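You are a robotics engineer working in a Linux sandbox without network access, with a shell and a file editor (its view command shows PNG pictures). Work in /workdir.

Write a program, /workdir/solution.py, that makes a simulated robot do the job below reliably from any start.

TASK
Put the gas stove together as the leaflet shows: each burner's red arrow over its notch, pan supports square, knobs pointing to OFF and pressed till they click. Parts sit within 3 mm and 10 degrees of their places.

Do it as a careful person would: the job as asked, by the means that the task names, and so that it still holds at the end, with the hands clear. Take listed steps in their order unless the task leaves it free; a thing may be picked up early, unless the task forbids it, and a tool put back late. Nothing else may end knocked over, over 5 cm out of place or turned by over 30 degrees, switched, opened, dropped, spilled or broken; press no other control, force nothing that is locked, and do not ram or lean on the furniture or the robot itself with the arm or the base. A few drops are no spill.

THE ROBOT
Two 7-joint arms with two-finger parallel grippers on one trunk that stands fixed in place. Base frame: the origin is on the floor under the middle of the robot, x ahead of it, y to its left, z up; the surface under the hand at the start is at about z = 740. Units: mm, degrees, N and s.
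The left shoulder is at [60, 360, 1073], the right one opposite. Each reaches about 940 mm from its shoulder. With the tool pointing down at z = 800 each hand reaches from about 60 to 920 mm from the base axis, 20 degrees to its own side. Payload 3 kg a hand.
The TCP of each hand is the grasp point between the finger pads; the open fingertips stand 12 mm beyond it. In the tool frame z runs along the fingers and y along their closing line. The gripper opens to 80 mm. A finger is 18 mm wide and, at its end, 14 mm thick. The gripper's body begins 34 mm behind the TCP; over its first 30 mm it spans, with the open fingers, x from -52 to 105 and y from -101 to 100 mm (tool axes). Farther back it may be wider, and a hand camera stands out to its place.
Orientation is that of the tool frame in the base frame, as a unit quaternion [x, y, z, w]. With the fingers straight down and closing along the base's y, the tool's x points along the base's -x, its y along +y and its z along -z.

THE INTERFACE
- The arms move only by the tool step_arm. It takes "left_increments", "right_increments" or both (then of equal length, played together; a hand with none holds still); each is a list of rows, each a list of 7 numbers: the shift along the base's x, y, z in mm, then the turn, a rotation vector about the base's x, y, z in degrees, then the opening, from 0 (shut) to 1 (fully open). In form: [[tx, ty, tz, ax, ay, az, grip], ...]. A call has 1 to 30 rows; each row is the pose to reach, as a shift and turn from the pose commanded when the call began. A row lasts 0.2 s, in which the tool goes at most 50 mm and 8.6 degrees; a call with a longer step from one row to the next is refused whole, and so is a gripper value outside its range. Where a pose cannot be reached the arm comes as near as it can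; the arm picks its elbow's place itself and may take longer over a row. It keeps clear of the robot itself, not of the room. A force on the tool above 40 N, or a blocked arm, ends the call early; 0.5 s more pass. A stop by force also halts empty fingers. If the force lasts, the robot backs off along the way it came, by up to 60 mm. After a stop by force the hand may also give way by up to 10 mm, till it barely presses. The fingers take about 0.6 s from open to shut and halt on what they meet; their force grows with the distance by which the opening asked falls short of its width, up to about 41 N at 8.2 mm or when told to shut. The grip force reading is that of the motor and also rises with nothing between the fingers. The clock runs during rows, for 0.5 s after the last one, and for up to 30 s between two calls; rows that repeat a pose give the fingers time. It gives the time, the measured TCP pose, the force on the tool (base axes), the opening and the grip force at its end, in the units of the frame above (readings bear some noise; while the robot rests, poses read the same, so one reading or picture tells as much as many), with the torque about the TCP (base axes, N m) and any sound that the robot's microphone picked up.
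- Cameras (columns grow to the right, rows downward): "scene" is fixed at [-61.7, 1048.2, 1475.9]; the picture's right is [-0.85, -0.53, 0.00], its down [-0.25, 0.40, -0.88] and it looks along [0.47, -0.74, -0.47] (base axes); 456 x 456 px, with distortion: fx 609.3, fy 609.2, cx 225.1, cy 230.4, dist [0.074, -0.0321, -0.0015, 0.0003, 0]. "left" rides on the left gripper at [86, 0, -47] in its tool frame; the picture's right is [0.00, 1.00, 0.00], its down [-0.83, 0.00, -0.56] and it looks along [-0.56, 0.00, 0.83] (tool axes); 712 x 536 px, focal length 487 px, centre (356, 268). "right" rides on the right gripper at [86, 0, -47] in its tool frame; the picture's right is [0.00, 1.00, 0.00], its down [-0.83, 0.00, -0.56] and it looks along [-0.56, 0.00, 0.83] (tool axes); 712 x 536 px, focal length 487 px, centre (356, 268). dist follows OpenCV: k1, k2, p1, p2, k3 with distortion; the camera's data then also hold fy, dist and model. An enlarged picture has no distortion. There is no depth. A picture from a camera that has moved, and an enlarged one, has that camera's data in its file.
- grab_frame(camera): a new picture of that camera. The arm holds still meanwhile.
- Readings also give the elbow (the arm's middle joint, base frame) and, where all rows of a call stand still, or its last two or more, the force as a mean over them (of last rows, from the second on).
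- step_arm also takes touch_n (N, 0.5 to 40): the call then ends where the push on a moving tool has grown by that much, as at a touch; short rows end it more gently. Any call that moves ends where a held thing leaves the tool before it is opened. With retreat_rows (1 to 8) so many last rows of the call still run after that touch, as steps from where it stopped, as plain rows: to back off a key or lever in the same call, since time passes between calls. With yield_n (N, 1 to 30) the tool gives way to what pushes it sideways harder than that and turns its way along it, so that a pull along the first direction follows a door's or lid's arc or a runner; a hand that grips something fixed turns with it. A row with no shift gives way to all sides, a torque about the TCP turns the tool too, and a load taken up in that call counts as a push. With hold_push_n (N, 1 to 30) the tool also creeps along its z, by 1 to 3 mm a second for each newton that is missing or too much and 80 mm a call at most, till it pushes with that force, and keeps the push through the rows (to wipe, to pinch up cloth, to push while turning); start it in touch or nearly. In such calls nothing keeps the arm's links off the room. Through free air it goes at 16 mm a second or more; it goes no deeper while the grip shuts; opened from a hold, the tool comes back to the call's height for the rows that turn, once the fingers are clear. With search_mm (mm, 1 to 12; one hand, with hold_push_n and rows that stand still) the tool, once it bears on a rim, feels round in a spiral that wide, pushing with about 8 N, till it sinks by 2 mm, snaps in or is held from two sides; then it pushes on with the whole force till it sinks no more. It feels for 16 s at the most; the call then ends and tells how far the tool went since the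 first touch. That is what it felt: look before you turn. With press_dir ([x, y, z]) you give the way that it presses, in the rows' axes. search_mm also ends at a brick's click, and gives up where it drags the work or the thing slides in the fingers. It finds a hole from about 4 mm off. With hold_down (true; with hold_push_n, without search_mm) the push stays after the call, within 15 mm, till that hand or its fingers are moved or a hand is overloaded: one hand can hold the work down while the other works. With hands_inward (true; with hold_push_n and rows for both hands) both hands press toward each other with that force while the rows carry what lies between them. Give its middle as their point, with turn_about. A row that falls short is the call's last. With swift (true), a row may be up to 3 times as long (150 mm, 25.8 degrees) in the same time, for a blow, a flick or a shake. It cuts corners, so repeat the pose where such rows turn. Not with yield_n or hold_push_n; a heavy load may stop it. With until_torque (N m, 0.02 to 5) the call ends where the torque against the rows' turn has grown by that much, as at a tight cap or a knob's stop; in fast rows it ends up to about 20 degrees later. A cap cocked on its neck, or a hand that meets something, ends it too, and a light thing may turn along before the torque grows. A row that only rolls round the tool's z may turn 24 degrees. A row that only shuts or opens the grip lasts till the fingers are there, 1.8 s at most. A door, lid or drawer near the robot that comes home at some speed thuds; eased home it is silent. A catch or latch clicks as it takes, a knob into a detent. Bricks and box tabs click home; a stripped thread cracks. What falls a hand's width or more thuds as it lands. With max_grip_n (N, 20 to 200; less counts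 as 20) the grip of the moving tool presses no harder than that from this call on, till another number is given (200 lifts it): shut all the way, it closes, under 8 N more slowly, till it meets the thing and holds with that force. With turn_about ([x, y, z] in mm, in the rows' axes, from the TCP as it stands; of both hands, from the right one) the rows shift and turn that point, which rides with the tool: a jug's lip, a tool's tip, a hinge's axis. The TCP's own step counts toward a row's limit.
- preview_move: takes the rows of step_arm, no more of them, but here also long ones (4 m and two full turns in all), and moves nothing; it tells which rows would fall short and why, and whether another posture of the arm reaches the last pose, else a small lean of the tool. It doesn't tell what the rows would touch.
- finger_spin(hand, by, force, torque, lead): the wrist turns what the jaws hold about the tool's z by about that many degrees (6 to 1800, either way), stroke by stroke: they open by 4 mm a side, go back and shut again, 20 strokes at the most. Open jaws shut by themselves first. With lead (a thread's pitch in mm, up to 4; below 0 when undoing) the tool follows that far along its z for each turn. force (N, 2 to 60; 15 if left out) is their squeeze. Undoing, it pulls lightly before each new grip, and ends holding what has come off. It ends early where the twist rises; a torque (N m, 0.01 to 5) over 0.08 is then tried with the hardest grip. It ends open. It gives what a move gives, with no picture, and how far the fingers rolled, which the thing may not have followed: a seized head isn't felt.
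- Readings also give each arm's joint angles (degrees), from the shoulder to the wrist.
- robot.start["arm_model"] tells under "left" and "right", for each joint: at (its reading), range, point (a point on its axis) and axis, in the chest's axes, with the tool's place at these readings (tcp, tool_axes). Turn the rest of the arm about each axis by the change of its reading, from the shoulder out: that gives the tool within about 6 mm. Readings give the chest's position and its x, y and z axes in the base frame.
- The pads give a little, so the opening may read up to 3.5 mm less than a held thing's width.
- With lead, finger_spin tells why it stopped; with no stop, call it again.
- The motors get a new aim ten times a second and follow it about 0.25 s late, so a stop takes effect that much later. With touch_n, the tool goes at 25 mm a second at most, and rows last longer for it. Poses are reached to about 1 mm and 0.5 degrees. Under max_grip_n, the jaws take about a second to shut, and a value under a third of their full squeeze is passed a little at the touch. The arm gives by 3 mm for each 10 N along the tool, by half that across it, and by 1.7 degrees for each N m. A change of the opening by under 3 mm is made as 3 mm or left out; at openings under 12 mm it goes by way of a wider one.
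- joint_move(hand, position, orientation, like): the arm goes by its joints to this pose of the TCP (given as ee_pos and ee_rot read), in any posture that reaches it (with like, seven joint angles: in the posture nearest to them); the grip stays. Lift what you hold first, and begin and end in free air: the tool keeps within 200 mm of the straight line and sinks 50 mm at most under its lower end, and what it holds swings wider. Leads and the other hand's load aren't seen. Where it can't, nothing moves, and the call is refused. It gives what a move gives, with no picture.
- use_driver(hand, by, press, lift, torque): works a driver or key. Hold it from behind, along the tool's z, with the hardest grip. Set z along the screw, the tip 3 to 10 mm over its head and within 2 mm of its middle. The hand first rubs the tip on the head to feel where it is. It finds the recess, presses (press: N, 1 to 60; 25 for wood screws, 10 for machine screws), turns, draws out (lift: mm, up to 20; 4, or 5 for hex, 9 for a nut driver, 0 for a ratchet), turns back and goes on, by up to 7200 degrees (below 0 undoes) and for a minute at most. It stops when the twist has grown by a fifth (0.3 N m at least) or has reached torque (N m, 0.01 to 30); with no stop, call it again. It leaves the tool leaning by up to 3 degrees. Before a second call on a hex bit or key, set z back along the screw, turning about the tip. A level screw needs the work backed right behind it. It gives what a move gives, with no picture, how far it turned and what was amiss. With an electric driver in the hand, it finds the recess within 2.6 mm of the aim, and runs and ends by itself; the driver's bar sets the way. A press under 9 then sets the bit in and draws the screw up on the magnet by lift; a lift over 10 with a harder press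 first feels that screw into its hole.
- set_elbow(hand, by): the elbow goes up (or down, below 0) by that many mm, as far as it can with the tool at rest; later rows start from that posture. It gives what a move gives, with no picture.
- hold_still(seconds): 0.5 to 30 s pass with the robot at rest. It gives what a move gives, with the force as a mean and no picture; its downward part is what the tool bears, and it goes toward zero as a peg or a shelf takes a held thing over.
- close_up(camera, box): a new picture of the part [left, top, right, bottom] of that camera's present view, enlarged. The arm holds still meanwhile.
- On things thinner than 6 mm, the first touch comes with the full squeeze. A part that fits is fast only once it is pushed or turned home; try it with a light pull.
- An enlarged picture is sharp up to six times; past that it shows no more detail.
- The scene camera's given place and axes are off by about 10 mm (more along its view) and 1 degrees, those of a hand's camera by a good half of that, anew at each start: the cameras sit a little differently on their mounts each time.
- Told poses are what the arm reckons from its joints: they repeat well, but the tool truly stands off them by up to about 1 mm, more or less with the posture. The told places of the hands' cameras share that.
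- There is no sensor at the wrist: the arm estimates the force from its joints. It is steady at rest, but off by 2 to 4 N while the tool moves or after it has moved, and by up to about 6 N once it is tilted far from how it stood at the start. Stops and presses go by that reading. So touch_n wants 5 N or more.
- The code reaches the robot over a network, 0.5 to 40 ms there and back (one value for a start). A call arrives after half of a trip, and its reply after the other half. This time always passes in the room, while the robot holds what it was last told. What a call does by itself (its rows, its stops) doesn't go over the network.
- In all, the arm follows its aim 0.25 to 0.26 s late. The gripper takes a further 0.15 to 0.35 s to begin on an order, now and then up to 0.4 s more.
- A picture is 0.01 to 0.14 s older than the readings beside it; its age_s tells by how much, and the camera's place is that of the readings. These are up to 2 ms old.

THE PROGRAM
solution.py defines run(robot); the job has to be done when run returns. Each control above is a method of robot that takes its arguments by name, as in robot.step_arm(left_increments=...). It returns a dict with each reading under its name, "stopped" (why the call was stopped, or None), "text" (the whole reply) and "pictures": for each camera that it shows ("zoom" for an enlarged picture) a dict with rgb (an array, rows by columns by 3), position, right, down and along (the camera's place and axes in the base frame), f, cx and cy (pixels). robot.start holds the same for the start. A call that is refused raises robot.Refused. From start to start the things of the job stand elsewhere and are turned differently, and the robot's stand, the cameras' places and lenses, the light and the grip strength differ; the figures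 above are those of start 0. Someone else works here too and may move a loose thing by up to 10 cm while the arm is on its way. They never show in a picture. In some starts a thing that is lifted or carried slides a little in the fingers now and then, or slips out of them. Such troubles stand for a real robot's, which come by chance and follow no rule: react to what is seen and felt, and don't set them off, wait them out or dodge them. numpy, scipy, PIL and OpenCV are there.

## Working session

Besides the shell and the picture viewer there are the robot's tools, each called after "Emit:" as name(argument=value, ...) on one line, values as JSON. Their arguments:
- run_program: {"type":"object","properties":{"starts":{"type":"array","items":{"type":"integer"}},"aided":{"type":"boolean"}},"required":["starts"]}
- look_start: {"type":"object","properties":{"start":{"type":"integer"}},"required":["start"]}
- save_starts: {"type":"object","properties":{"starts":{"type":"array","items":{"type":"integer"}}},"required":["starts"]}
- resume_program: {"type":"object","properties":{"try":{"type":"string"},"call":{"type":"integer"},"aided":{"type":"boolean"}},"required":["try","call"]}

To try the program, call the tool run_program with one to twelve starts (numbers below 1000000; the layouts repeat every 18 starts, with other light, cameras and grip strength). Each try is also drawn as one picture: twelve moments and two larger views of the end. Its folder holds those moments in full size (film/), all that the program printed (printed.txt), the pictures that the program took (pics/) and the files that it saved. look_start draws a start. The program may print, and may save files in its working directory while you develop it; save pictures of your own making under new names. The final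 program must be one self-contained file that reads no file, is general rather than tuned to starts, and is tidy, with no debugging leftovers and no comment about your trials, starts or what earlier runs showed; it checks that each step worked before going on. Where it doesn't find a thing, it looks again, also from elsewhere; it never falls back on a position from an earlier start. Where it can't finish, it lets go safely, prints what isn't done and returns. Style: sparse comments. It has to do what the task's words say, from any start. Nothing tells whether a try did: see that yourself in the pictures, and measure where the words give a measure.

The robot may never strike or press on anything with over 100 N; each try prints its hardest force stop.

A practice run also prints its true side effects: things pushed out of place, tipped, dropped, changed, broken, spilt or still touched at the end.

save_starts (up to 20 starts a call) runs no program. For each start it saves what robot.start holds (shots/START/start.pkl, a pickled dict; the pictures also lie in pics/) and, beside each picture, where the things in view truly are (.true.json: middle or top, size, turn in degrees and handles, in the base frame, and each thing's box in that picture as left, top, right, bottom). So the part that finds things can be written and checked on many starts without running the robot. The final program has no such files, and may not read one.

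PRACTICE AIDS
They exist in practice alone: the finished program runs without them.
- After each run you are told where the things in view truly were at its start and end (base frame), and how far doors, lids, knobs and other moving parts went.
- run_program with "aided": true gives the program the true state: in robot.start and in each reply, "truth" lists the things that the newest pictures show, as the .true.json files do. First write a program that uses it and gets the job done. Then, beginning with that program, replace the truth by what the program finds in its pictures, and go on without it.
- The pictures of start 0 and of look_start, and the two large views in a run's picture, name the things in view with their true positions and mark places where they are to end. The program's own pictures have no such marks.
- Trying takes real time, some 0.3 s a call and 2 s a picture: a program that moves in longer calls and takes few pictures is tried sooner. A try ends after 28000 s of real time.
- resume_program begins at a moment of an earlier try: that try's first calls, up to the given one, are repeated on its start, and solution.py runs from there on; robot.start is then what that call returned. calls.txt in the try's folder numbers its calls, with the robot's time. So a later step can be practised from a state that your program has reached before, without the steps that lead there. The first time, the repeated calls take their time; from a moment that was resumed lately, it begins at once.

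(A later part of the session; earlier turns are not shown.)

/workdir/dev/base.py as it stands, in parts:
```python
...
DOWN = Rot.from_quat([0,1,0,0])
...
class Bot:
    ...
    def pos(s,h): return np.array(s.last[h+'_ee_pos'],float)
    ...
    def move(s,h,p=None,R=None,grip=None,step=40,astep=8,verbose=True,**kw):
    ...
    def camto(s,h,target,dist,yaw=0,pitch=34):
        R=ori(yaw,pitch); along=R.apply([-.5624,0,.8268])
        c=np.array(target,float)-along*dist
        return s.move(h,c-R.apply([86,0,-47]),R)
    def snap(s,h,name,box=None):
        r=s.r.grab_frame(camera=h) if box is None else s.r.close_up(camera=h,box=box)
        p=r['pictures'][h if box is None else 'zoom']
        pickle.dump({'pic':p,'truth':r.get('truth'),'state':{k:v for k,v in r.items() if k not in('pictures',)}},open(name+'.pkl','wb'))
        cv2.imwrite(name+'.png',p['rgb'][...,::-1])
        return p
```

Emit:
run_program(starts=[0], aided=true)

```text
start 0: the program ran to its end; ended at 18 s after 30 calls; force stops 0; side effects: none; picture: runs/003_start0/film.png
truly, at the start (base frame, mm): burner drip ring middle [537.0, 312.0, 746.0], turned 48.0 degrees; large brass burner middle [421.0, 36.0, 754.0], turned -175.0 degrees; pan support middle [802.0, 285.0, 765.0], turned 158.0 degrees; burner drip ring middle [501.0, -533.0, 746.0], turned 46.0 degrees; small brass burner middle [429.0, -334.0, 754.0], turned -79.0 degrees; pan support middle [806.0, -512.0, 765.0], turned -77.0 degrees; gas knob middle [445.0, -168.0, 752.0], turned 60.0 degrees; gas knob middle [466.0, -80.0, 752.0], turned 124.0 degrees; gas stove middle [652.0, -150.0, 784.0], turned -90.0 degrees; stove leaflet middle [937.0, -125.0, 873.0], turned -94.0 degrees
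truly, at the end (base frame, mm): burner drip ring middle [537.0, 312.0, 746.0], turned 48.0 degrees; large brass burner middle [421.0, 36.0, 754.0], turned -175.0 degrees; pan support middle [802.0, 285.0, 765.0], turned 158.0 degrees; burner drip ring middle [501.0, -533.0, 746.0], turned 46.0 degrees; small brass burner middle [429.0, -334.0, 754.0], turned -79.0 degrees; pan support middle [806.0, -512.0, 765.0], turned -77.0 degrees; gas knob middle [445.0, -168.0, 752.0], turned 60.0 degrees; gas knob middle [466.0, -80.0, 752.0], turned 124.0 degrees; gas stove middle [652.0, -150.0, 784.0], turned -90.0 degrees
.2, -124.1, 1186.2]), 'right': array([0.0025, 1.    , 0.0013]), 'down': array([ 0.6555, -0.0025,  0.7552]), 'along': array([ 0.7552, -0.001 , -0.6555]), 'f': 1332.6, 'cx': 673.7, 'cy': 433.7, 'age_s': 0.036, 'rgb': (536, 712, 3)}
{'position': array([ 575. , -124. , 1186.1]), 'right': array([0.0022, 1.    , 0.0016]), 'down': array([ 0.6552, -0.0025,  0.7555]), 'along': array([ 7.555e-01, -6.000e-04, -6.552e-01]), 'f': 1332.6, 'cx': 43.8, 'cy': 433.7, 'age_s': 0.019, 'rgb': (536, 712, 3)}
{'position': array([ 574.9, -124.1, 1186.2]), 'right': array([0.002 , 1.    , 0.0018]), 'down': array([ 0.6548, -0.0026,  0.7557]), 'along': array([ 7.557e-01, -3.000e-04, -6.549e-01]), 'f': 1332.6, 'cx': 673.7, 'cy': 50.3, 'age_s': 0.026, 'rgb': (536, 712, 3)}
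{'position': array([ 574.9, -124.2, 1186.2]), 'right': array([0.0019, 1.    , 0.002 ]), 'down': array([ 0.6546, -0.0027,  0.756 ]), 'along': array([ 7.560e-01, -1.000e-04, -6.546e-01]), 'f': 1332.6, 'cx': 43.8, 'cy': 50.3, 'age_s': 0.033, 'rgb': (536, 712, 3)}
right to [ 734.2 -280.   960.9] at [ 730.2 -274.6  967.4] aerr 1.8 F [-0.1, -0.1, 1.5] T [-0.13, -0.17, -0.17] op 79.9 None [5.0, 66.4, 4.0, 26.2, 0.3, 119.3, 7.6]
right to [ 604.2 -150.   942.9] at [ 603.9 -149.9  943.6] aerr 0.4 F [0.1, 0.6, 0.8] T [-0.25, -0.2, -0.06] op 79.9 None [9.9, 34.4, 9.8, 86.9, 5.3, 91.1, 17.9]
right to [ 522.3 -150.   944.9] at [ 521.8 -150.4  944.8] aerr 0.3 F [-0.1, -0.8, -0.1] T [0.09, -0.35, 0.03] op 79.9 None [13.6, 3.5, 10.8, 134.8, -0.7, 41.5, 25.0]
right to [ 489.  -168.   922.9] at [ 489.4 -168.2  923.1] aerr 0.3 F [-0.2, 0.5, 2.6] T [-0.23, -0.29, -0.18] op 79.9 None [10.3, 17.4, 10.1, 117.1, 8.3, 78.3, 16.4]
right to [ 473.  -334.   922.9] at [ 473.  -333.5  922.9] aerr 0.1 F [-0.1, 2.0, -0.3] T [-0.38, -0.17, 0.05] op 79.9 None [0.9, 9.9, 2.1, 127.4, 1.4, 76.7, 2.5]
right to [ 347.5 -334.   907.8] at [ 367.  -333.9  910.1] aerr 6.9 F [-0.5, -1.5, 1.0] T [0.08, -0.14, 0.01] op 79.9 None [-2.5, -26.4, 10.0, 173.8, 8.3, 29.3, -0.4]
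right to [ 544.9 -533.   938.9] at [ 545.1 -533.5  939. ] aerr 0.3 F [-0.5, 0.9, 1.6] T [-0.26, -0.16, -0.09] op 79.9 None [-15.9, 23.0, -0.4, 105.3, -8.8, 84.6, -13.1]
right to [ 801.9 -512.   962.8] at [ 757.9 -514.3  960. ] aerr 2.4 F [0.1, 1.0, 2.4] T [-0.2, -0.23, -0.11] op 79.9 None [-11.4, 64.9, 0.9, 29.7, -5.3, 107.4, -11.4]
right to [ 689.2 -512.   924.7] at [ 689.1 -513.3  923.5] aerr 0.3 F [0.5, -0.1, -0.2] T [0.14, -0.1, 0.02] op 79.9 None [-23.7, 22.2, 9.8, 116.7, 1.0, 26.9, -15.9]
```

```bash
cd /workdir; ls runs/003_start0 runs/003_start0/*/; head -c 7000 runs/003_start0/printed.txt; cat runs/003_start0/calls.txt | cut -c1-200
```

```text
runs/003_start0:
calls.txt
film
film.png
knob.pkl
knob.png
knobz.pkl
knobz.png
leaf.pkl
leaf.png
leafz0.pkl
leafz0.png
leafz1.pkl
leafz1.png
leafz2.pkl
leafz2.png
leafz3.pkl
leafz3.png
pics
printed.txt
ring.pkl
ring.png
small.pkl
small.png
small2.pkl
small2.png
small2z.pkl
small2z.png
smallz.pkl
smallz.png
sock_s.pkl
sock_s.png
sock_sz.pkl
sock_sz.png
solution.py
spin.pkl
spin.png
spin2.pkl
spin2.png
spin2z.pkl
spin2z.png
spinz.pkl
spinz.png
sup.pkl
sup.png
sup2.pkl
sup2.png

runs/003_start0/film/:
00_0s.png
01_0s.png
02_6s.png
03_6s.png
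04_6s.png
05_13s.png
06_13s.png
07_18s.png
08_18s.png
09_18s.png
10_18s.png
11_18s.png

runs/003_start0/pics/:
000_left.json
000_left.png
000_right.json
000_right.png
000_scene.json
000_scene.png
002_right.json
002_right.png
003_zoom.json
003_zoom.png
004_zoom.json
004_zoom.png
005_zoom.json
005_zoom.png
006_zoom.json
006_zoom.png
008_right.json
008_right.png
009_zoom.json
009_zoom.png
012_right.json
012_right.png
013_zoom.json
013_zoom.png
015_right.json
015_right.png
016_zoom.json
016_zoom.png
018_right.json
018_right.png
019_zoom.json
019_zoom.png
021_right.json
021_right.png
022_zoom.json
022_zoom.png
025_right.json
025_right.png
026_zoom.json
026_zoom.png
028_right.json
028_right.png
030_right.json
030_right.png
033_right.json
033_right.png
[{"name": "burner drip ring", "centre": [537.0, 312.0, 746.0], "size": [160.0, 160.0, 12.0], "yaw": 48.0, "tilt": 0, "foot_top_z": [740.0, 752.0]}, {"name": "large brass burner", "centre": [421.0, 36.0, 754.0], "size": [82.0, 80.0, 28.0], "yaw": -175.0, "tilt": 0, "foot_top_z": [740.0, 768.0]}, {"name": "pan support", "centre": [802.0, 285.0, 765.0], "size": [152.0, 152.0, 51.0], "yaw": 158.0, "tilt": 0, "foot_top_z": [740.0, 791.0]}, {"name": "burner drip ring", "centre": [501.0, -533.0, 746.0], "size": [160.0, 160.0, 12.0], "yaw": 46.0, "tilt": 0, "foot_top_z": [740.0, 752.0]}, {"name": "small brass burner", "centre": [429.0, -334.0, 754.0], "size": [68.0, 66.0, 28.0], "yaw": -79.0, "tilt": 0, "foot_top_z": [740.0, 768.0]}, {"name": "pan support", "centre": [806.0, -512.0, 765.0], "size": [152.0, 152.0, 51.0], "yaw": -77.0, "tilt": 0, "foot_top_z": [740.0, 791.0]}, {"name": "gas knob", "centre": [445.0, -168.0, 752.0], "size": [39.0, 37.0, 24.0], "yaw": 60.0, "tilt": 0, "foot_top_z": [740.0, 764.0]}, {"name": "gas knob", "centre":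 [466.0, -80.0, 752.0], "size": [39.0, 37.0, 24.0], "yaw": 124.0, "tilt": 0, "foot_top_z": [740.0, 764.0]}, {"name": "gas stove", "centre": [652.0, -150.0, 784.0], "size": [500.0, 288.0, 88.0], "yaw": -90.0, "tilt": 0, "foot_top_z": [740.0, 828.0]}, {"name": "stove leaflet", "centre": [937.0, -125.0, 873.0], "size": [420.0, 193.0, 265.0], "yaw": -94.0, "tilt": 0, "foot_top_z": [740.0, 1005.0]}]
right to [ 668.8 -125.  1163.3] at [ 669.9 -124.7 1163.1] aerr 0.3 F [-0.2, -1.9, -0.1] T [0.22, -0.28, 0.01] op 79.9 None [15.3, 8.5, 7.6, 98.2, -7.8, 60.0, 26.1]
t: 1.3
left_ee_pos: [613.6, 293.2, 1109.3]
left_ee_rot: [0.001, 1.0, 0.0, 0.0]
left_contact_force: [0.4, 0.5, 0.0]
left_torque: [-0.15, -0.01, -0.01]
left_opening: 79.9
left_grip_force: 0.1
left_joint angles: [2.4, 0.2, 4.5, 112.5, 0.0, 67.3, 6.8]
left_elbow: [142.9, 350.0, 1389.1]
right_ee_pos: [669.9, -124.7, 1163.1]
right_ee_rot: [0.002, 0.992, 0.001, 0.129]
right_contact_force: [-0.2, -1.9, -0.1]
right_torque: [0.22, -0.28, 0.01]
right_opening: 79.9
right_grip_force: 0.1
right_joint angles: [15.3, 8.5, 7.6, 98.2, -7.8, 60.0, 26.1]
right_elbow: [180.1, -316.0, 1373.9]
right joints allow a turn about the tool's z of: [90.0, -230.0]
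chest position: [-0.0, -0.2, 1073.0]
chest axes: [[1.0, 0.0, -0.0001], [0.0, 1.0, 0.0001], [0.0001, -0.0001, 1.0]]
dict_keys(['stopped', 'text', 't', 'left_ee_pos', 'left_ee_rot', 'left_contact_force', 'left_torque', 'left_opening', 'left_grip_force', 'left_joint angles', 'left_elbow', 'right_ee_pos', 'right_ee_rot', 'right_contact_force', 'right_torque', 'right_opening', 'right_grip_force', 'right_joint angles', 'right_elbow', "right joints allow a turn about the tool's z of", 'chest position', 'chest axes', 'truth', 'pictures']) dict_keys([])
{'position': array([ 575.2, -124.1, 1186.2]), 'right': array([0.0025, 1.    , 0.0013]), 'down': array([ 0.6555, -0.0025,  0.7552]), 'along': array([ 0.7552, -0.001 , -0.6555]), 'f': 1332.6, 'cx': 673.7, 'cy': 433.7, 'age_s': 0.036, 'rgb': (536, 712, 3)}
{'position': array([ 575. , -124. , 1186.1]), 'right': array([0.0022, 1.    , 0.0016]), 'down': array([ 0.6552, -0.0025,  0.7555]), 'along': array([ 7.555e-01, -6.000e-04, -6.552e-01]), 'f': 1332.6, 'cx': 43.8, 'cy': 433.7, 'age_s': 0.019, 'rgb': (536, 712, 3)}
{'position': array([ 574.9, -124.1, 1186.2]), 'right': array([0.002 , 1.    , 0.0018]), 'down': array([ 0.6548, -0.0026,  0.7557]), 'along': array([ 7.557e-01, -3.000e-04, -6.549e-01]), 'f': 1332.6, 'cx': 673.7, 'cy': 50.3, 'age_s': 0.026, 'rgb': (536, 712, 3)}
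{'position': array([ 574.9, -124.2, 1186.2]), 'right': array([0.0019, 1.    , 0.002 ]), 'down': array([ 0.6546, -0.0027,  0.756 ]), 'along': array([ 7.560e-01, -1.000e-04, -6.546e-01]), 'f': 1332.6, 'cx': 43.8, 'cy': 50.3, 'age_s': 0.033, 'rgb': (536, 712, 3)}
right to [ 734.2 -280.   960.9] at [ 730.2 -274.6  967.4] aerr 1.8 F [-0.1, -0.1, 1.5] T [-0.13, -0.17, -0.17] op 79.9 None [5.0, 66.4, 4.0, 26.2, 0.3, 119.3, 7.6]
right to [ 604.2 -150.   942.9] at [ 603.9 -149.9  943.6] aerr 0.4 F [0.1, 0.6, 0.8] T [-0.25, -0.2, -0.06] op 79.9 None [9.9, 34.4, 9.8, 86.9, 5.3, 91.1, 17.9]
right to [ 522.3 -150.   944.9] at [ 521.8 -150.4  944.8] aerr 0.3 F [-0.1, -0.8, -0.1] T [0.09, -0.35, 0.03] op 79.9 None [13.6, 3.5, 10.8, 134.8, -0.7, 41.5, 25.0]
right to [ 489.  -168.   922.9] at [ 489.4 -168.2  923.1] aerr 0.3 F [-0.2, 0.5, 2.6] T [-0.23, -0.29, -0.18] op 79.9 None [10.3, 17.4, 10.1, 117.1, 8.3, 78.3, 16.4]
right to [ 473.  -334.   922.9] at [ 473.  -333.5  922.9] aerr 0.1 F [-0.1, 2.0, -0.3] T [-0.38, -0.17, 0.05] op 79.9 None [0.9, 9.9, 2.1, 127.4, 1.4, 76.7, 2.5]
right to [ 347.5 -334.   907.8] at [ 367.  -333.9  910.1] aerr 6.9 F [-0.5, -1.5, 1.0] T [0.08, -0.14, 0.01] op 79.9 None [-2.5, -26.4, 10.0, 173.8, 8.3, 29.3, -0.4]
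right to [ 544.9 -533.   938.9] at [ 545.1 -533.5  939. ] aerr 0.3 F [-0.5, 0.9, 1.6] T [-0.26, -0.16, -0.09] op 79.9 None [-15.9, 23.0, -0.4, 105.3, -8.8, 84.6, -13.1]
right to [ 801.9 -512.   962.8] at [ 757.9 -514.3  960. ] aerr 2.4 F [0.1, 1.0, 2.4] T [-0.2, -0.23, -0.11] op 79.9 None [-11.4, 64.9, 0.9, 29.7, -5.3, 107.4, -11.4]
right to [ 689.2 -512.   924.7] at [ 689.1 -513.3  923.5] aerr 0.3 F [0.5, -0.1, -0.2] T [0.14, -0.1, 0.02] op 79.9 None [-23.7, 22.2, 9.8, 116.7, 1.0, 26.9, -15.9]
1 1.3 s step_arm
2 1.4 s grab_frame
3 1.4 s close_up
4 1.4 s close_up
5 1.5 s close_up
6 1.5 s close_up
7 3.9 s step_arm
8 3.9 s grab_frame
9 3.9 s close_up
10 6.0 s step_arm
11 6.0 s grab_frame
12 6.0 s close_up
13 7.5 s step_arm
14 7.6 s grab_frame
15 7.6 s close_up
16 9.2 s step_arm
17 9.2 s grab_frame
18 9.2 s close_up
19 10.7 s step_arm
20 10.8 s grab_frame
21 10.8 s close_up
22 12.5 s step_arm
23 12.6 s grab_frame
24 12.6 s close_up
25 14.5 s step_arm
26 14.5 s grab_frame
27 16.4 s step_arm
28 16.4 s grab_frame
29 18.3 s step_arm
30 18.3 s grab_frame
```

```bash
cd /workdir; cat > dev/m.py <<'E'
import sys,cv2,numpy as np
# usage: m.py out cols [-r] files...
out,cols=sys.argv[1],int(sys.argv[2]); fs=sys.argv[3:]
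rot='-r' in fs; fs=[f for f in fs if f!='-r']
sc=[f for f in fs if f.startswith('-s')]; fs=[f for f in fs if not f.startswith('-s')]
sc=float(sc[0][2:]) if sc else 1
ims=[]
for f in fs:
    im=cv2.imread(f)
    if rot: im=im[::-1,::-1].copy()
    if sc!=1: im=cv2.resize(im,None,fx=sc,fy=sc,interpolation=cv2.INTER_AREA)
    cv2.putText(im,'/'.join(f.split('/')[-2:])[-32:],(3,14),0,0.45,(0,255,255),1); ims.append(im)
H=max(i.shape[0] for i in ims); W=max(i.shape[1] for i in ims)
ims=[cv2.copyMakeBorder(i,0,H-i.shape[0],0,W-i.shape[1],0) for i in ims]
while len(ims)%cols: ims.append(np.zeros_like(ims[0]))
cv2.imwrite(out,np.vstack([np.hstack(ims[i:i+cols]) for i in range(0,len(ims),cols)]))
E
R=runs/003_start0; python3 dev/m.py dev/a.png 2 -r $R/leafz3.png $R/leafz2.png $R/leafz1.png $R/leafz0.png
python3 dev/m.py dev/b.png 2 -r $R/sock_s.png $R/sock_sz.png $R/spin.png $R/spinz.png $R/spin2.png $R/spin2z.png
python3 dev/m.py dev/c.png 2 -r $R/knob.png $R/knobz.png $R/small.png $R/smallz.png $R/small2.png $R/small2z.png
python3 dev/m.py dev/d.png 2 -r $R/ring.png $R/sup.png $R/sup2.png $R/leaf.png
```

```text
(no output)
```

View /workdir/dev/a.png

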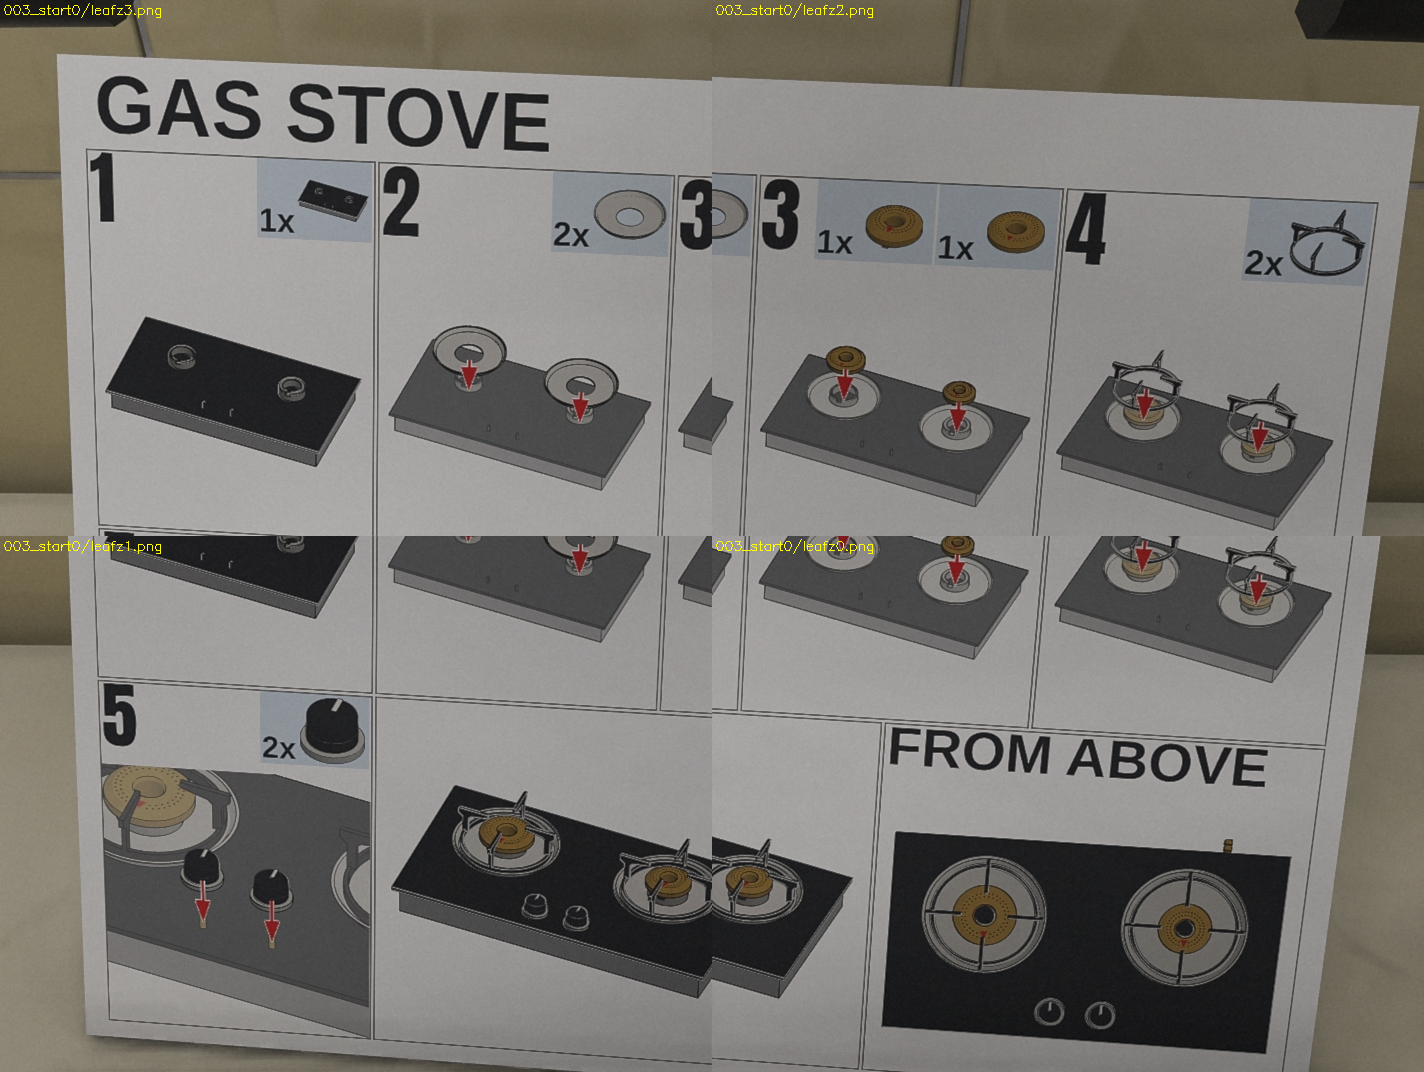

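View /workdir/dev/b.png

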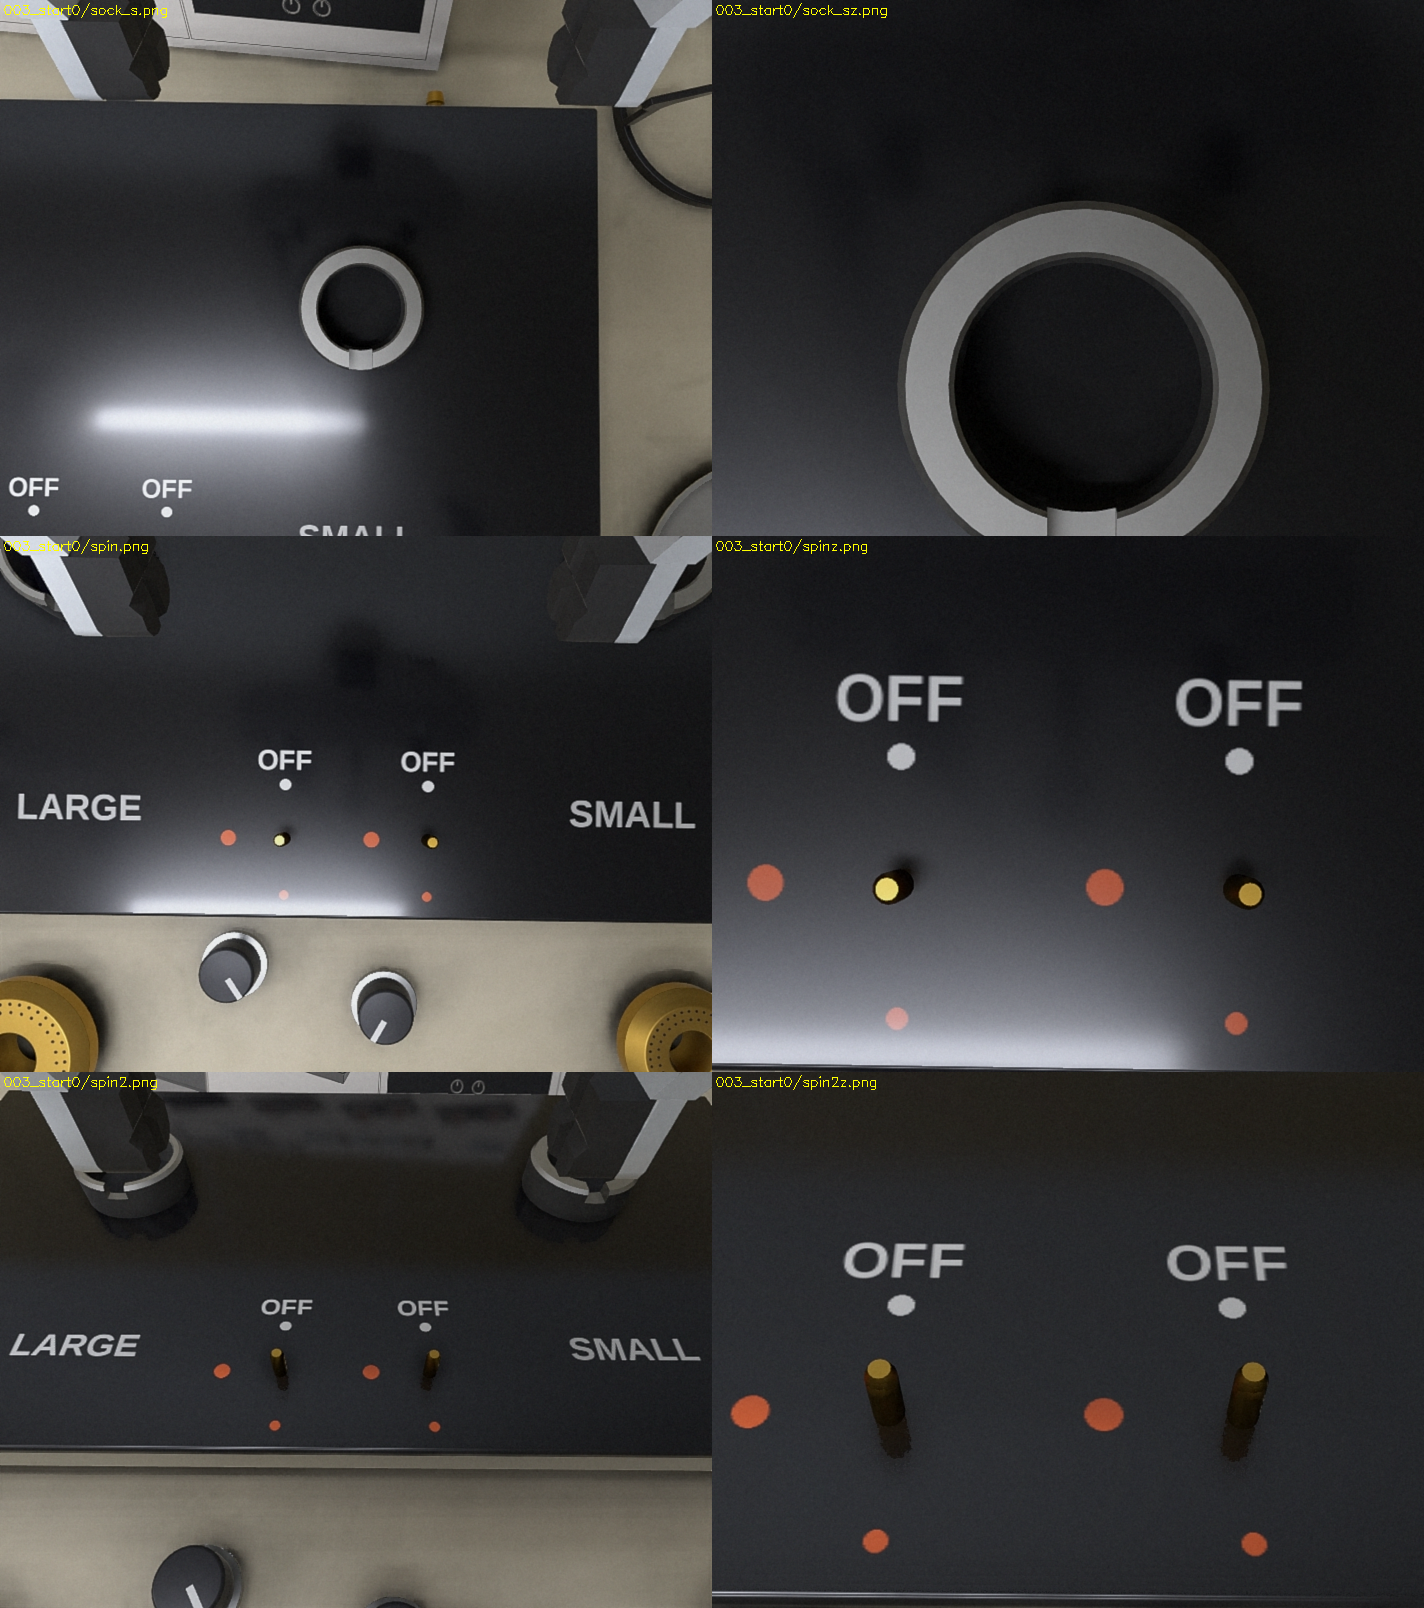

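View /workdir/dev/c.png

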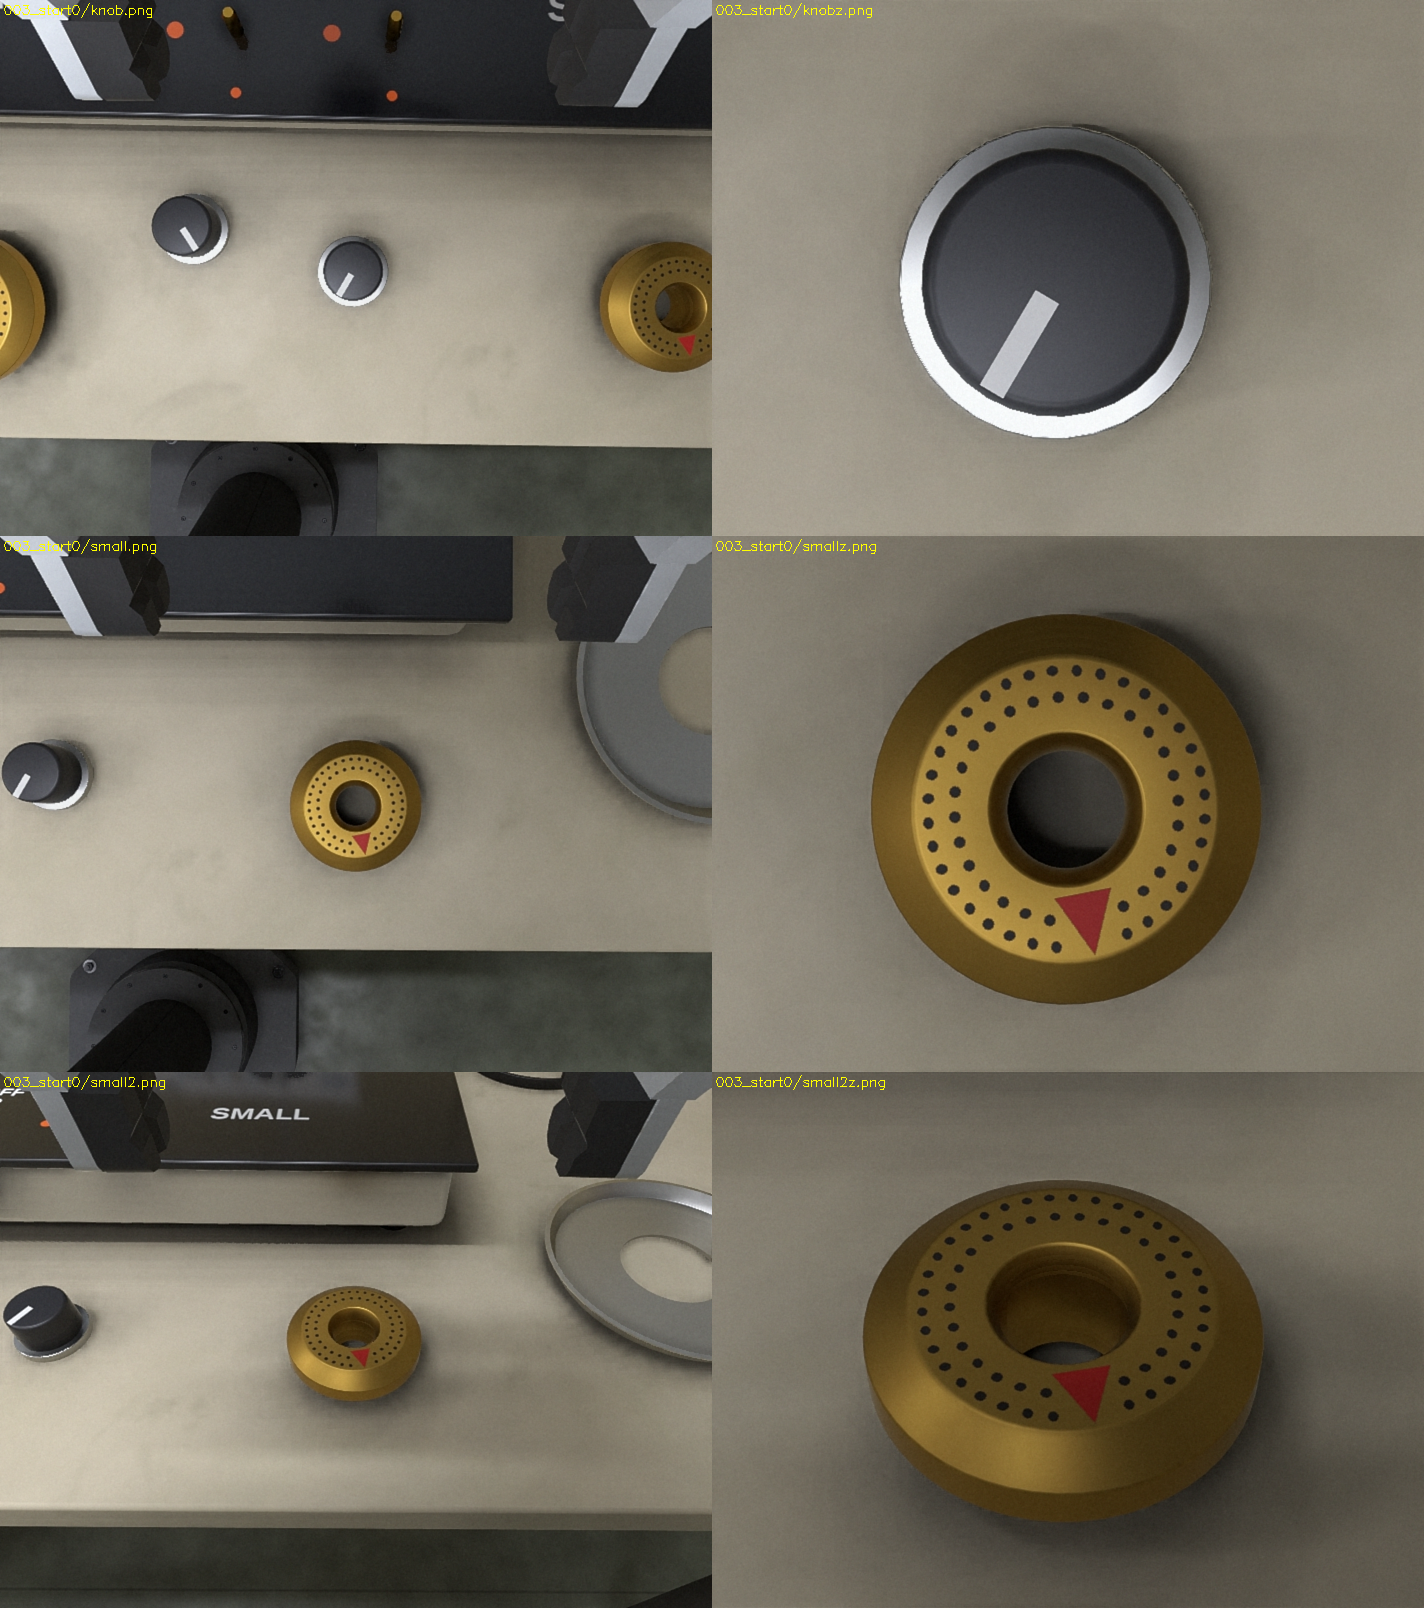

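View /workdir/dev/d.png

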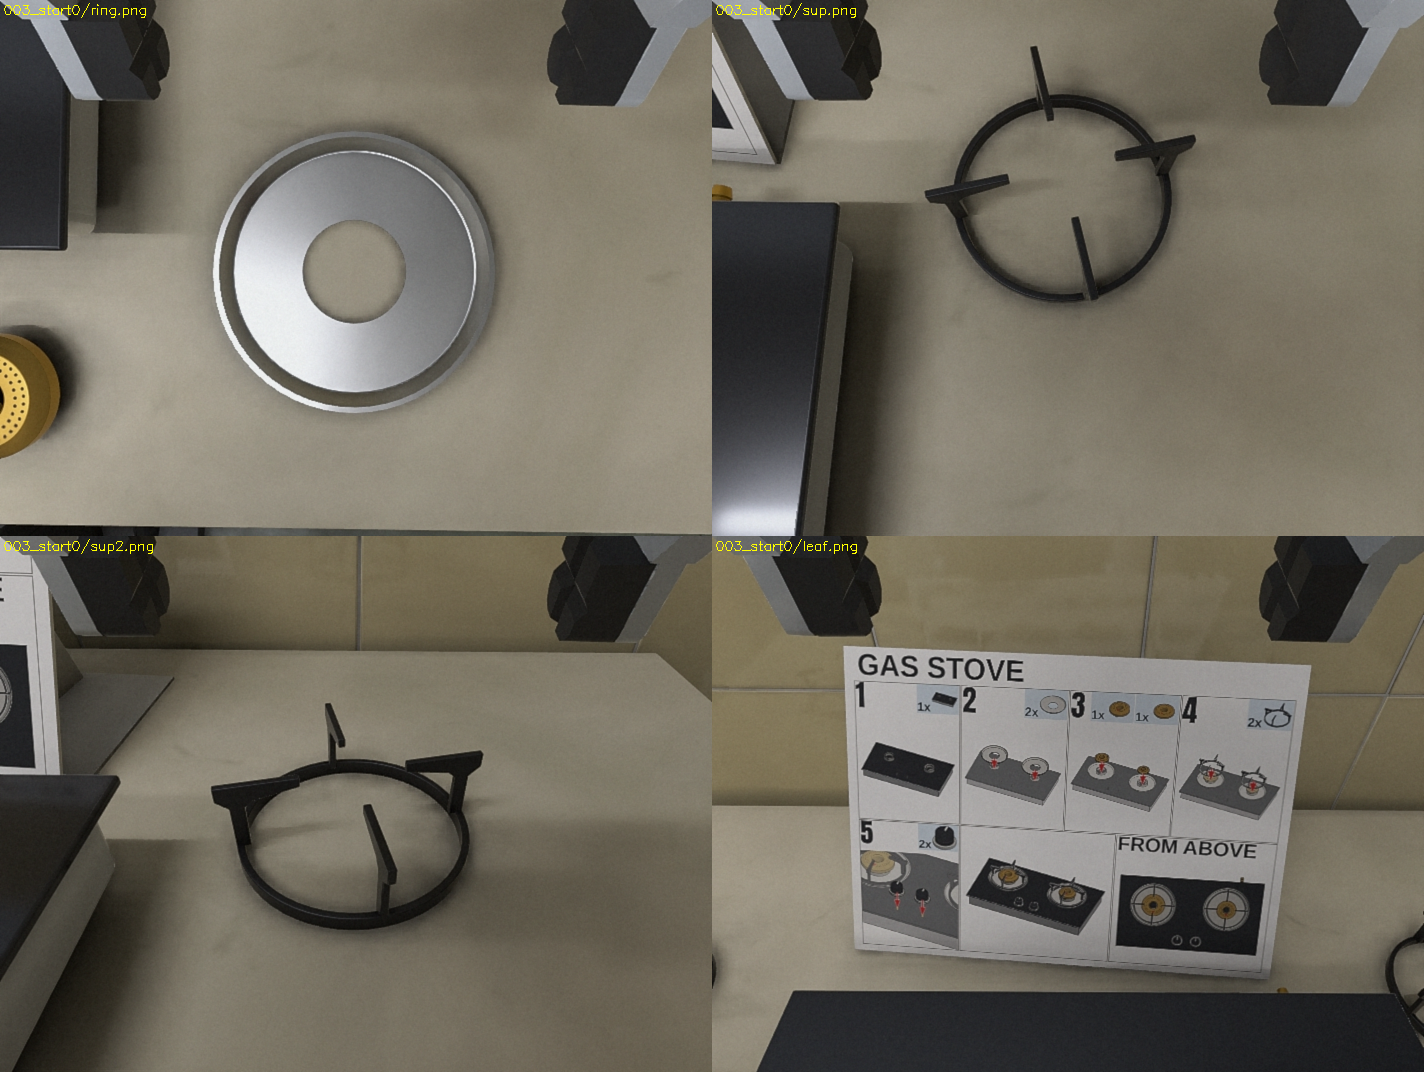

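```bash
cd /workdir; cat >> dev/base.py <<'E'
    def wait(s,t=0.5):
        s.last=s.r.hold_still(seconds=t); return s.last
    def exact(s,h,p,R,tol=0.3,n=3,**kw):
        for i in range(n):
            s.move(h,p,R,verbose=False,**kw)
            if np.linalg.norm(s.pos(h)-p)<tol: break
        print(h,'exact',np.round(p,1),'err',np.round(s.pos(h)-p,1),'aerr %.2f'%np.degrees((R*s.rot(h).inv()).magnitude()),i+1)
    def zoomat(s,h,name,P,half):
        # half: half width in mm
        R=s.rot(h); c=s.pos(h)+R.apply([86,0,-47]); d=R.inv().apply(np.array(P,float)-c)
        z=d@[-.5624,0,.8268]; u=356+486.6*d[1]/z; v=268+486.6*(d@[-.8268,0,-.5624])/z
        w=min(355,486.6*half/z); hh=w*536/712
        u=np.clip(u,w,712-w); v=np.clip(v,hh,536-hh)
        return s.snap(h,name,[int(u-w),int(v-hh),int(u+w),int(v+hh)])
E
cat > dev/e2.py <<'E'
def run(robot):
    b=Bot(robot)
    b.move('left',[500,400,1100],DOWN)
    k=0
    for tgt,dist,yaw,pitch in [([590,-150,810],330,0,0),([590,-150,810],330,0,25),([590,-150,810],300,50,10),([590,-150,810],300,-50,10),([590,-150,810],300,85,0),([590,-150,810],300,-85,0),([590,-150,810],300,0,-20),([545,-150,810],150,0,0),([545,-150,810],150,60,0),([545,-150,810],150,-60,0),([545,-150,810],160,0,25)]:
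        b.camto('right',tgt,dist,yaw,pitch); b.wait(); b.snap('right','cal%02d'%k); k+=1
    for nm,P in (('ss',[670,-280,828]),('sl',[670,-20,828])):
        for j,(yaw,pitch) in enumerate([(0,15),(0,-15),(45,0)]):
            b.camto('right',P,190,yaw,pitch); b.wait(); b.zoomat('right',nm+str(j),P,45)
    b.camto('right',[545,-150,815],200,0,-30); b.wait(); b.zoomat('right','spinside',[545,-150,815],45)
    b.move('right',[520,-150,950],DOWN)
    for nm,P,half in (('bl',[421,36,760],65),('kn',[445,-168,755],35),('bs',[429,-334,760],55),('rg',[501,-533,746],120)):
        for j,(yaw,pitch) in enumerate([(0,34),(0,5),(60,-10),(-60,-10)]):
            if nm=='bl' and yaw==-60: yaw=85
            b.camto('right',P,260,yaw,pitch); b.wait(); b.zoomat('right',nm+str(j),P,half)
    b.move('right',[560,-560,950],DOWN)
    for j,(yaw,pitch) in enumerate([(0,10),(13,-30),(-60,-10),(50,-20),(-32,-30)]):
        P=[806,-512,765]
        b.camto('right',P,300,yaw,pitch); b.wait(); b.zoomat('right','su'+str(j),P,120)
    b.move('right',[560,-400,950],DOWN)
    for i in range(3): b.wait(); print(b.pos('right'),b.last['right_ee_rot'])
    for d in ([.3,0,0],[.3,0,0],[.3,0,0],[-.3,0,0],[-.3,0,0],[0,.3,0],[0,.3,0],[0,-.3,0],[0,0,.3],[0,0,-.3],[0,0,0]):
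        b.last=robot.step_arm(right_increments=[d+[0,0,0,1]]); print(d,b.pos('right'),b.last['right_ee_rot'],b.last['right_contact_force'],b.last['t'])
    r=robot.preview_move(right_increments=[[200,0,0,0,0,0,1],[400,0,0,0,0,0,1]]); print({k:v for k,v in r.items() if k!='truth'})
    r=robot.preview_move(right_increments=[[100,0,0,0,0,0,1]]); print({k:v for k,v in r.items() if k!='truth'})
    r=robot.preview_move(right_increments=[[0,0,0,0,0,170,1]]); print({k:v for k,v in r.items() if k!='truth'})
E
cat dev/base.py dev/e2.py > solution.py
```

```text
(no output)
```

Emit:
run_program(starts=[0], aided=true)

```text
start 0: the program ran to its end; ended at 152 s after 138 calls; force stops 0; side effects: none; picture: runs/004_start0/film.png
truly, at the start (base frame, mm): burner drip ring middle [537.0, 312.0, 746.0], turned 48.0 degrees; large brass burner middle [421.0, 36.0, 754.0], turned -175.0 degrees; pan support middle [802.0, 285.0, 765.0], turned 158.0 degrees; burner drip ring middle [501.0, -533.0, 746.0], turned 46.0 degrees; small brass burner middle [429.0, -334.0, 754.0], turned -79.0 degrees; pan support middle [806.0, -512.0, 765.0], turned -77.0 degrees; gas knob middle [445.0, -168.0, 752.0], turned 60.0 degrees; gas knob middle [466.0, -80.0, 752.0], turned 124.0 degrees; gas stove middle [652.0, -150.0, 784.0], turned -90.0 degrees; stove leaflet middle [937.0, -125.0, 873.0], turned -94.0 degrees
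truly, at the end (base frame, mm): burner drip ring middle [537.0, 312.0, 746.0], turned 48.0 degrees; large brass burner middle [421.0, 36.0, 754.0], turned -175.0 degrees; pan support middle [802.0, 285.0, 765.0], turned 158.0 degrees; burner drip ring middle [501.0, -533.0, 746.0], turned 46.0 degrees; small brass burner middle [429.0, -334.0, 754.0], turned -79.0 degrees; pan support middle [806.0, -512.0, 765.0], turned -77.0 degrees; gas knob middle [445.0, -168.0, 752.0], turned 60.0 degrees; gas knob middle [466.0, -80.0, 752.0], turned 124.0 degrees; gas stove middle [652.0, -150.0, 784.0], turned -90.0 degrees
] op 79.9 None [-1.8, 43.2, -15.1, 67.7, 7.9, 79.6, -15.5]
right to [ 638.3 -550.7  897.7] at [ 637.7 -551.1  897.4] aerr 0.4 F [-0.8, 0.0, 0.3] T [0.01, -0.34, -0.17] op 79.9 None [-27.5, 19.9, 11.9, 126.6, 55.8, 12.6, -82.9]
right to [ 747.8 -411.2  948.6] at [ 747.7 -412.   947.5] aerr 0.3 F [-0.3, 0.8, -0.8] T [-0.24, -0.38, -0.11] op 79.9 None [28.7, 35.0, -36.8, 97.4, 15.2, 48.9, 48.8]
right to [ 711.8 -624.2  925.6] at [ 711.6 -624.   925.2] aerr 0.8 F [0.9, -0.2, 0.4] T [0.18, -0.03, 0.06] op 79.9 None [-21.5, 34.2, -5.0, 93.0, 28.2, 51.6, -93.6]
right to [ 660.  -420.8  897.7] at [ 660.7 -420.3  897.7] aerr 0.4 F [-1.6, 0.7, -1.0] T [-0.23, -0.6, 0.12] op 79.9 None [47.4, 30.4, -46.4, 131.1, 34.5, 3.6, 7.9]
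right to [ 560. -400.  950.] at [ 559.8 -400.   950.1] aerr 0.3 F [2.1, 0.2, 0.4] T [-0.24, 0.01, -0.05] op 79.9 None [59.5, 4.8, -64.0, 135.6, 6.5, 42.3, -9.5]
[ 559.8 -399.9  950.1] [-0.001, 1.0, 0.0, 0.001]
[ 559.9 -399.9  950.2] [-0.001, 1.0, 0.0, 0.001]
[ 559.8 -399.9  950.2] [-0.001, 1.0, 0.0, 0.001]
[0.3, 0, 0] [ 560.1 -398.5  950. ] [-0.001, 1.0, 0.0, 0.001] [1.2, -0.3, 1.0] 144.8
[0.3, 0, 0] [ 559.9 -399.1  950.3] [-0.001, 1.0, 0.0, 0.001] [1.1, -0.3, 0.9] 145.5
[0.3, 0, 0] [ 561.1 -398.3  950.1] [-0.001, 1.0, 0.0, 0.001] [1.0, -0.6, 1.0] 146.2
[-0.3, 0, 0] [ 560.6 -398.8  950.1] [-0.001, 1.0, 0.0, 0.001] [0.7, -0.4, 1.3] 146.9
[-0.3, 0, 0] [ 560.6 -398.8  950.1] [-0.001, 1.0, 0.0, 0.001] [0.7, -0.5, 1.2] 147.7
[0, 0.3, 0] [ 560.6 -398.8  950.1] [-0.001, 1.0, 0.0, 0.001] [0.6, -0.6, 1.2] 148.4
[0, 0.3, 0] [ 559.8 -398.   950.2] [-0.001, 1.0, 0.0, 0.001] [0.7, -0.8, 0.4] 149.1
[0, -0.3, 0] [ 559.9 -398.1  950.2] [-0.001, 1.0, 0.0, 0.001] [0.8, -0.8, 0.4] 149.8
[0, 0, 0.3] [ 559.9 -398.1  950.2] [-0.001, 1.0, 0.0, 0.001] [0.8, -0.8, 0.4] 150.5
[0, 0, -0.3] [ 559.9 -398.   950.2] [-0.001, 1.0, 0.0, 0.001] [0.8, -0.9, 0.5] 151.2
[0, 0, 0] [ 559.9 -398.1  950.2] [-0.001, 1.0, 0.0, 0.001] [0.7, -0.8, 0.5] 151.9
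{'stopped': None, 'text': 'right hand would fall short: row 2 (row 2: the arm is stretched; short by 99.0 mm and 0.0 degrees; no clear posture reaches the last pose from here)', 'right hand would fall short': 'row 2 (row 2: the arm is stretched; short by 99.0 mm and 0.0 degrees; no clear posture reaches the last pose from here)', 'pictures': {}}
{'stopped': None, 'text': 'every row is in reach', 'every row is in reach': '', 'pictures': {}}
{'stopped': None, 'text': 'every row is in reach', 'every row is in reach': '', 'pictures': {}}
```

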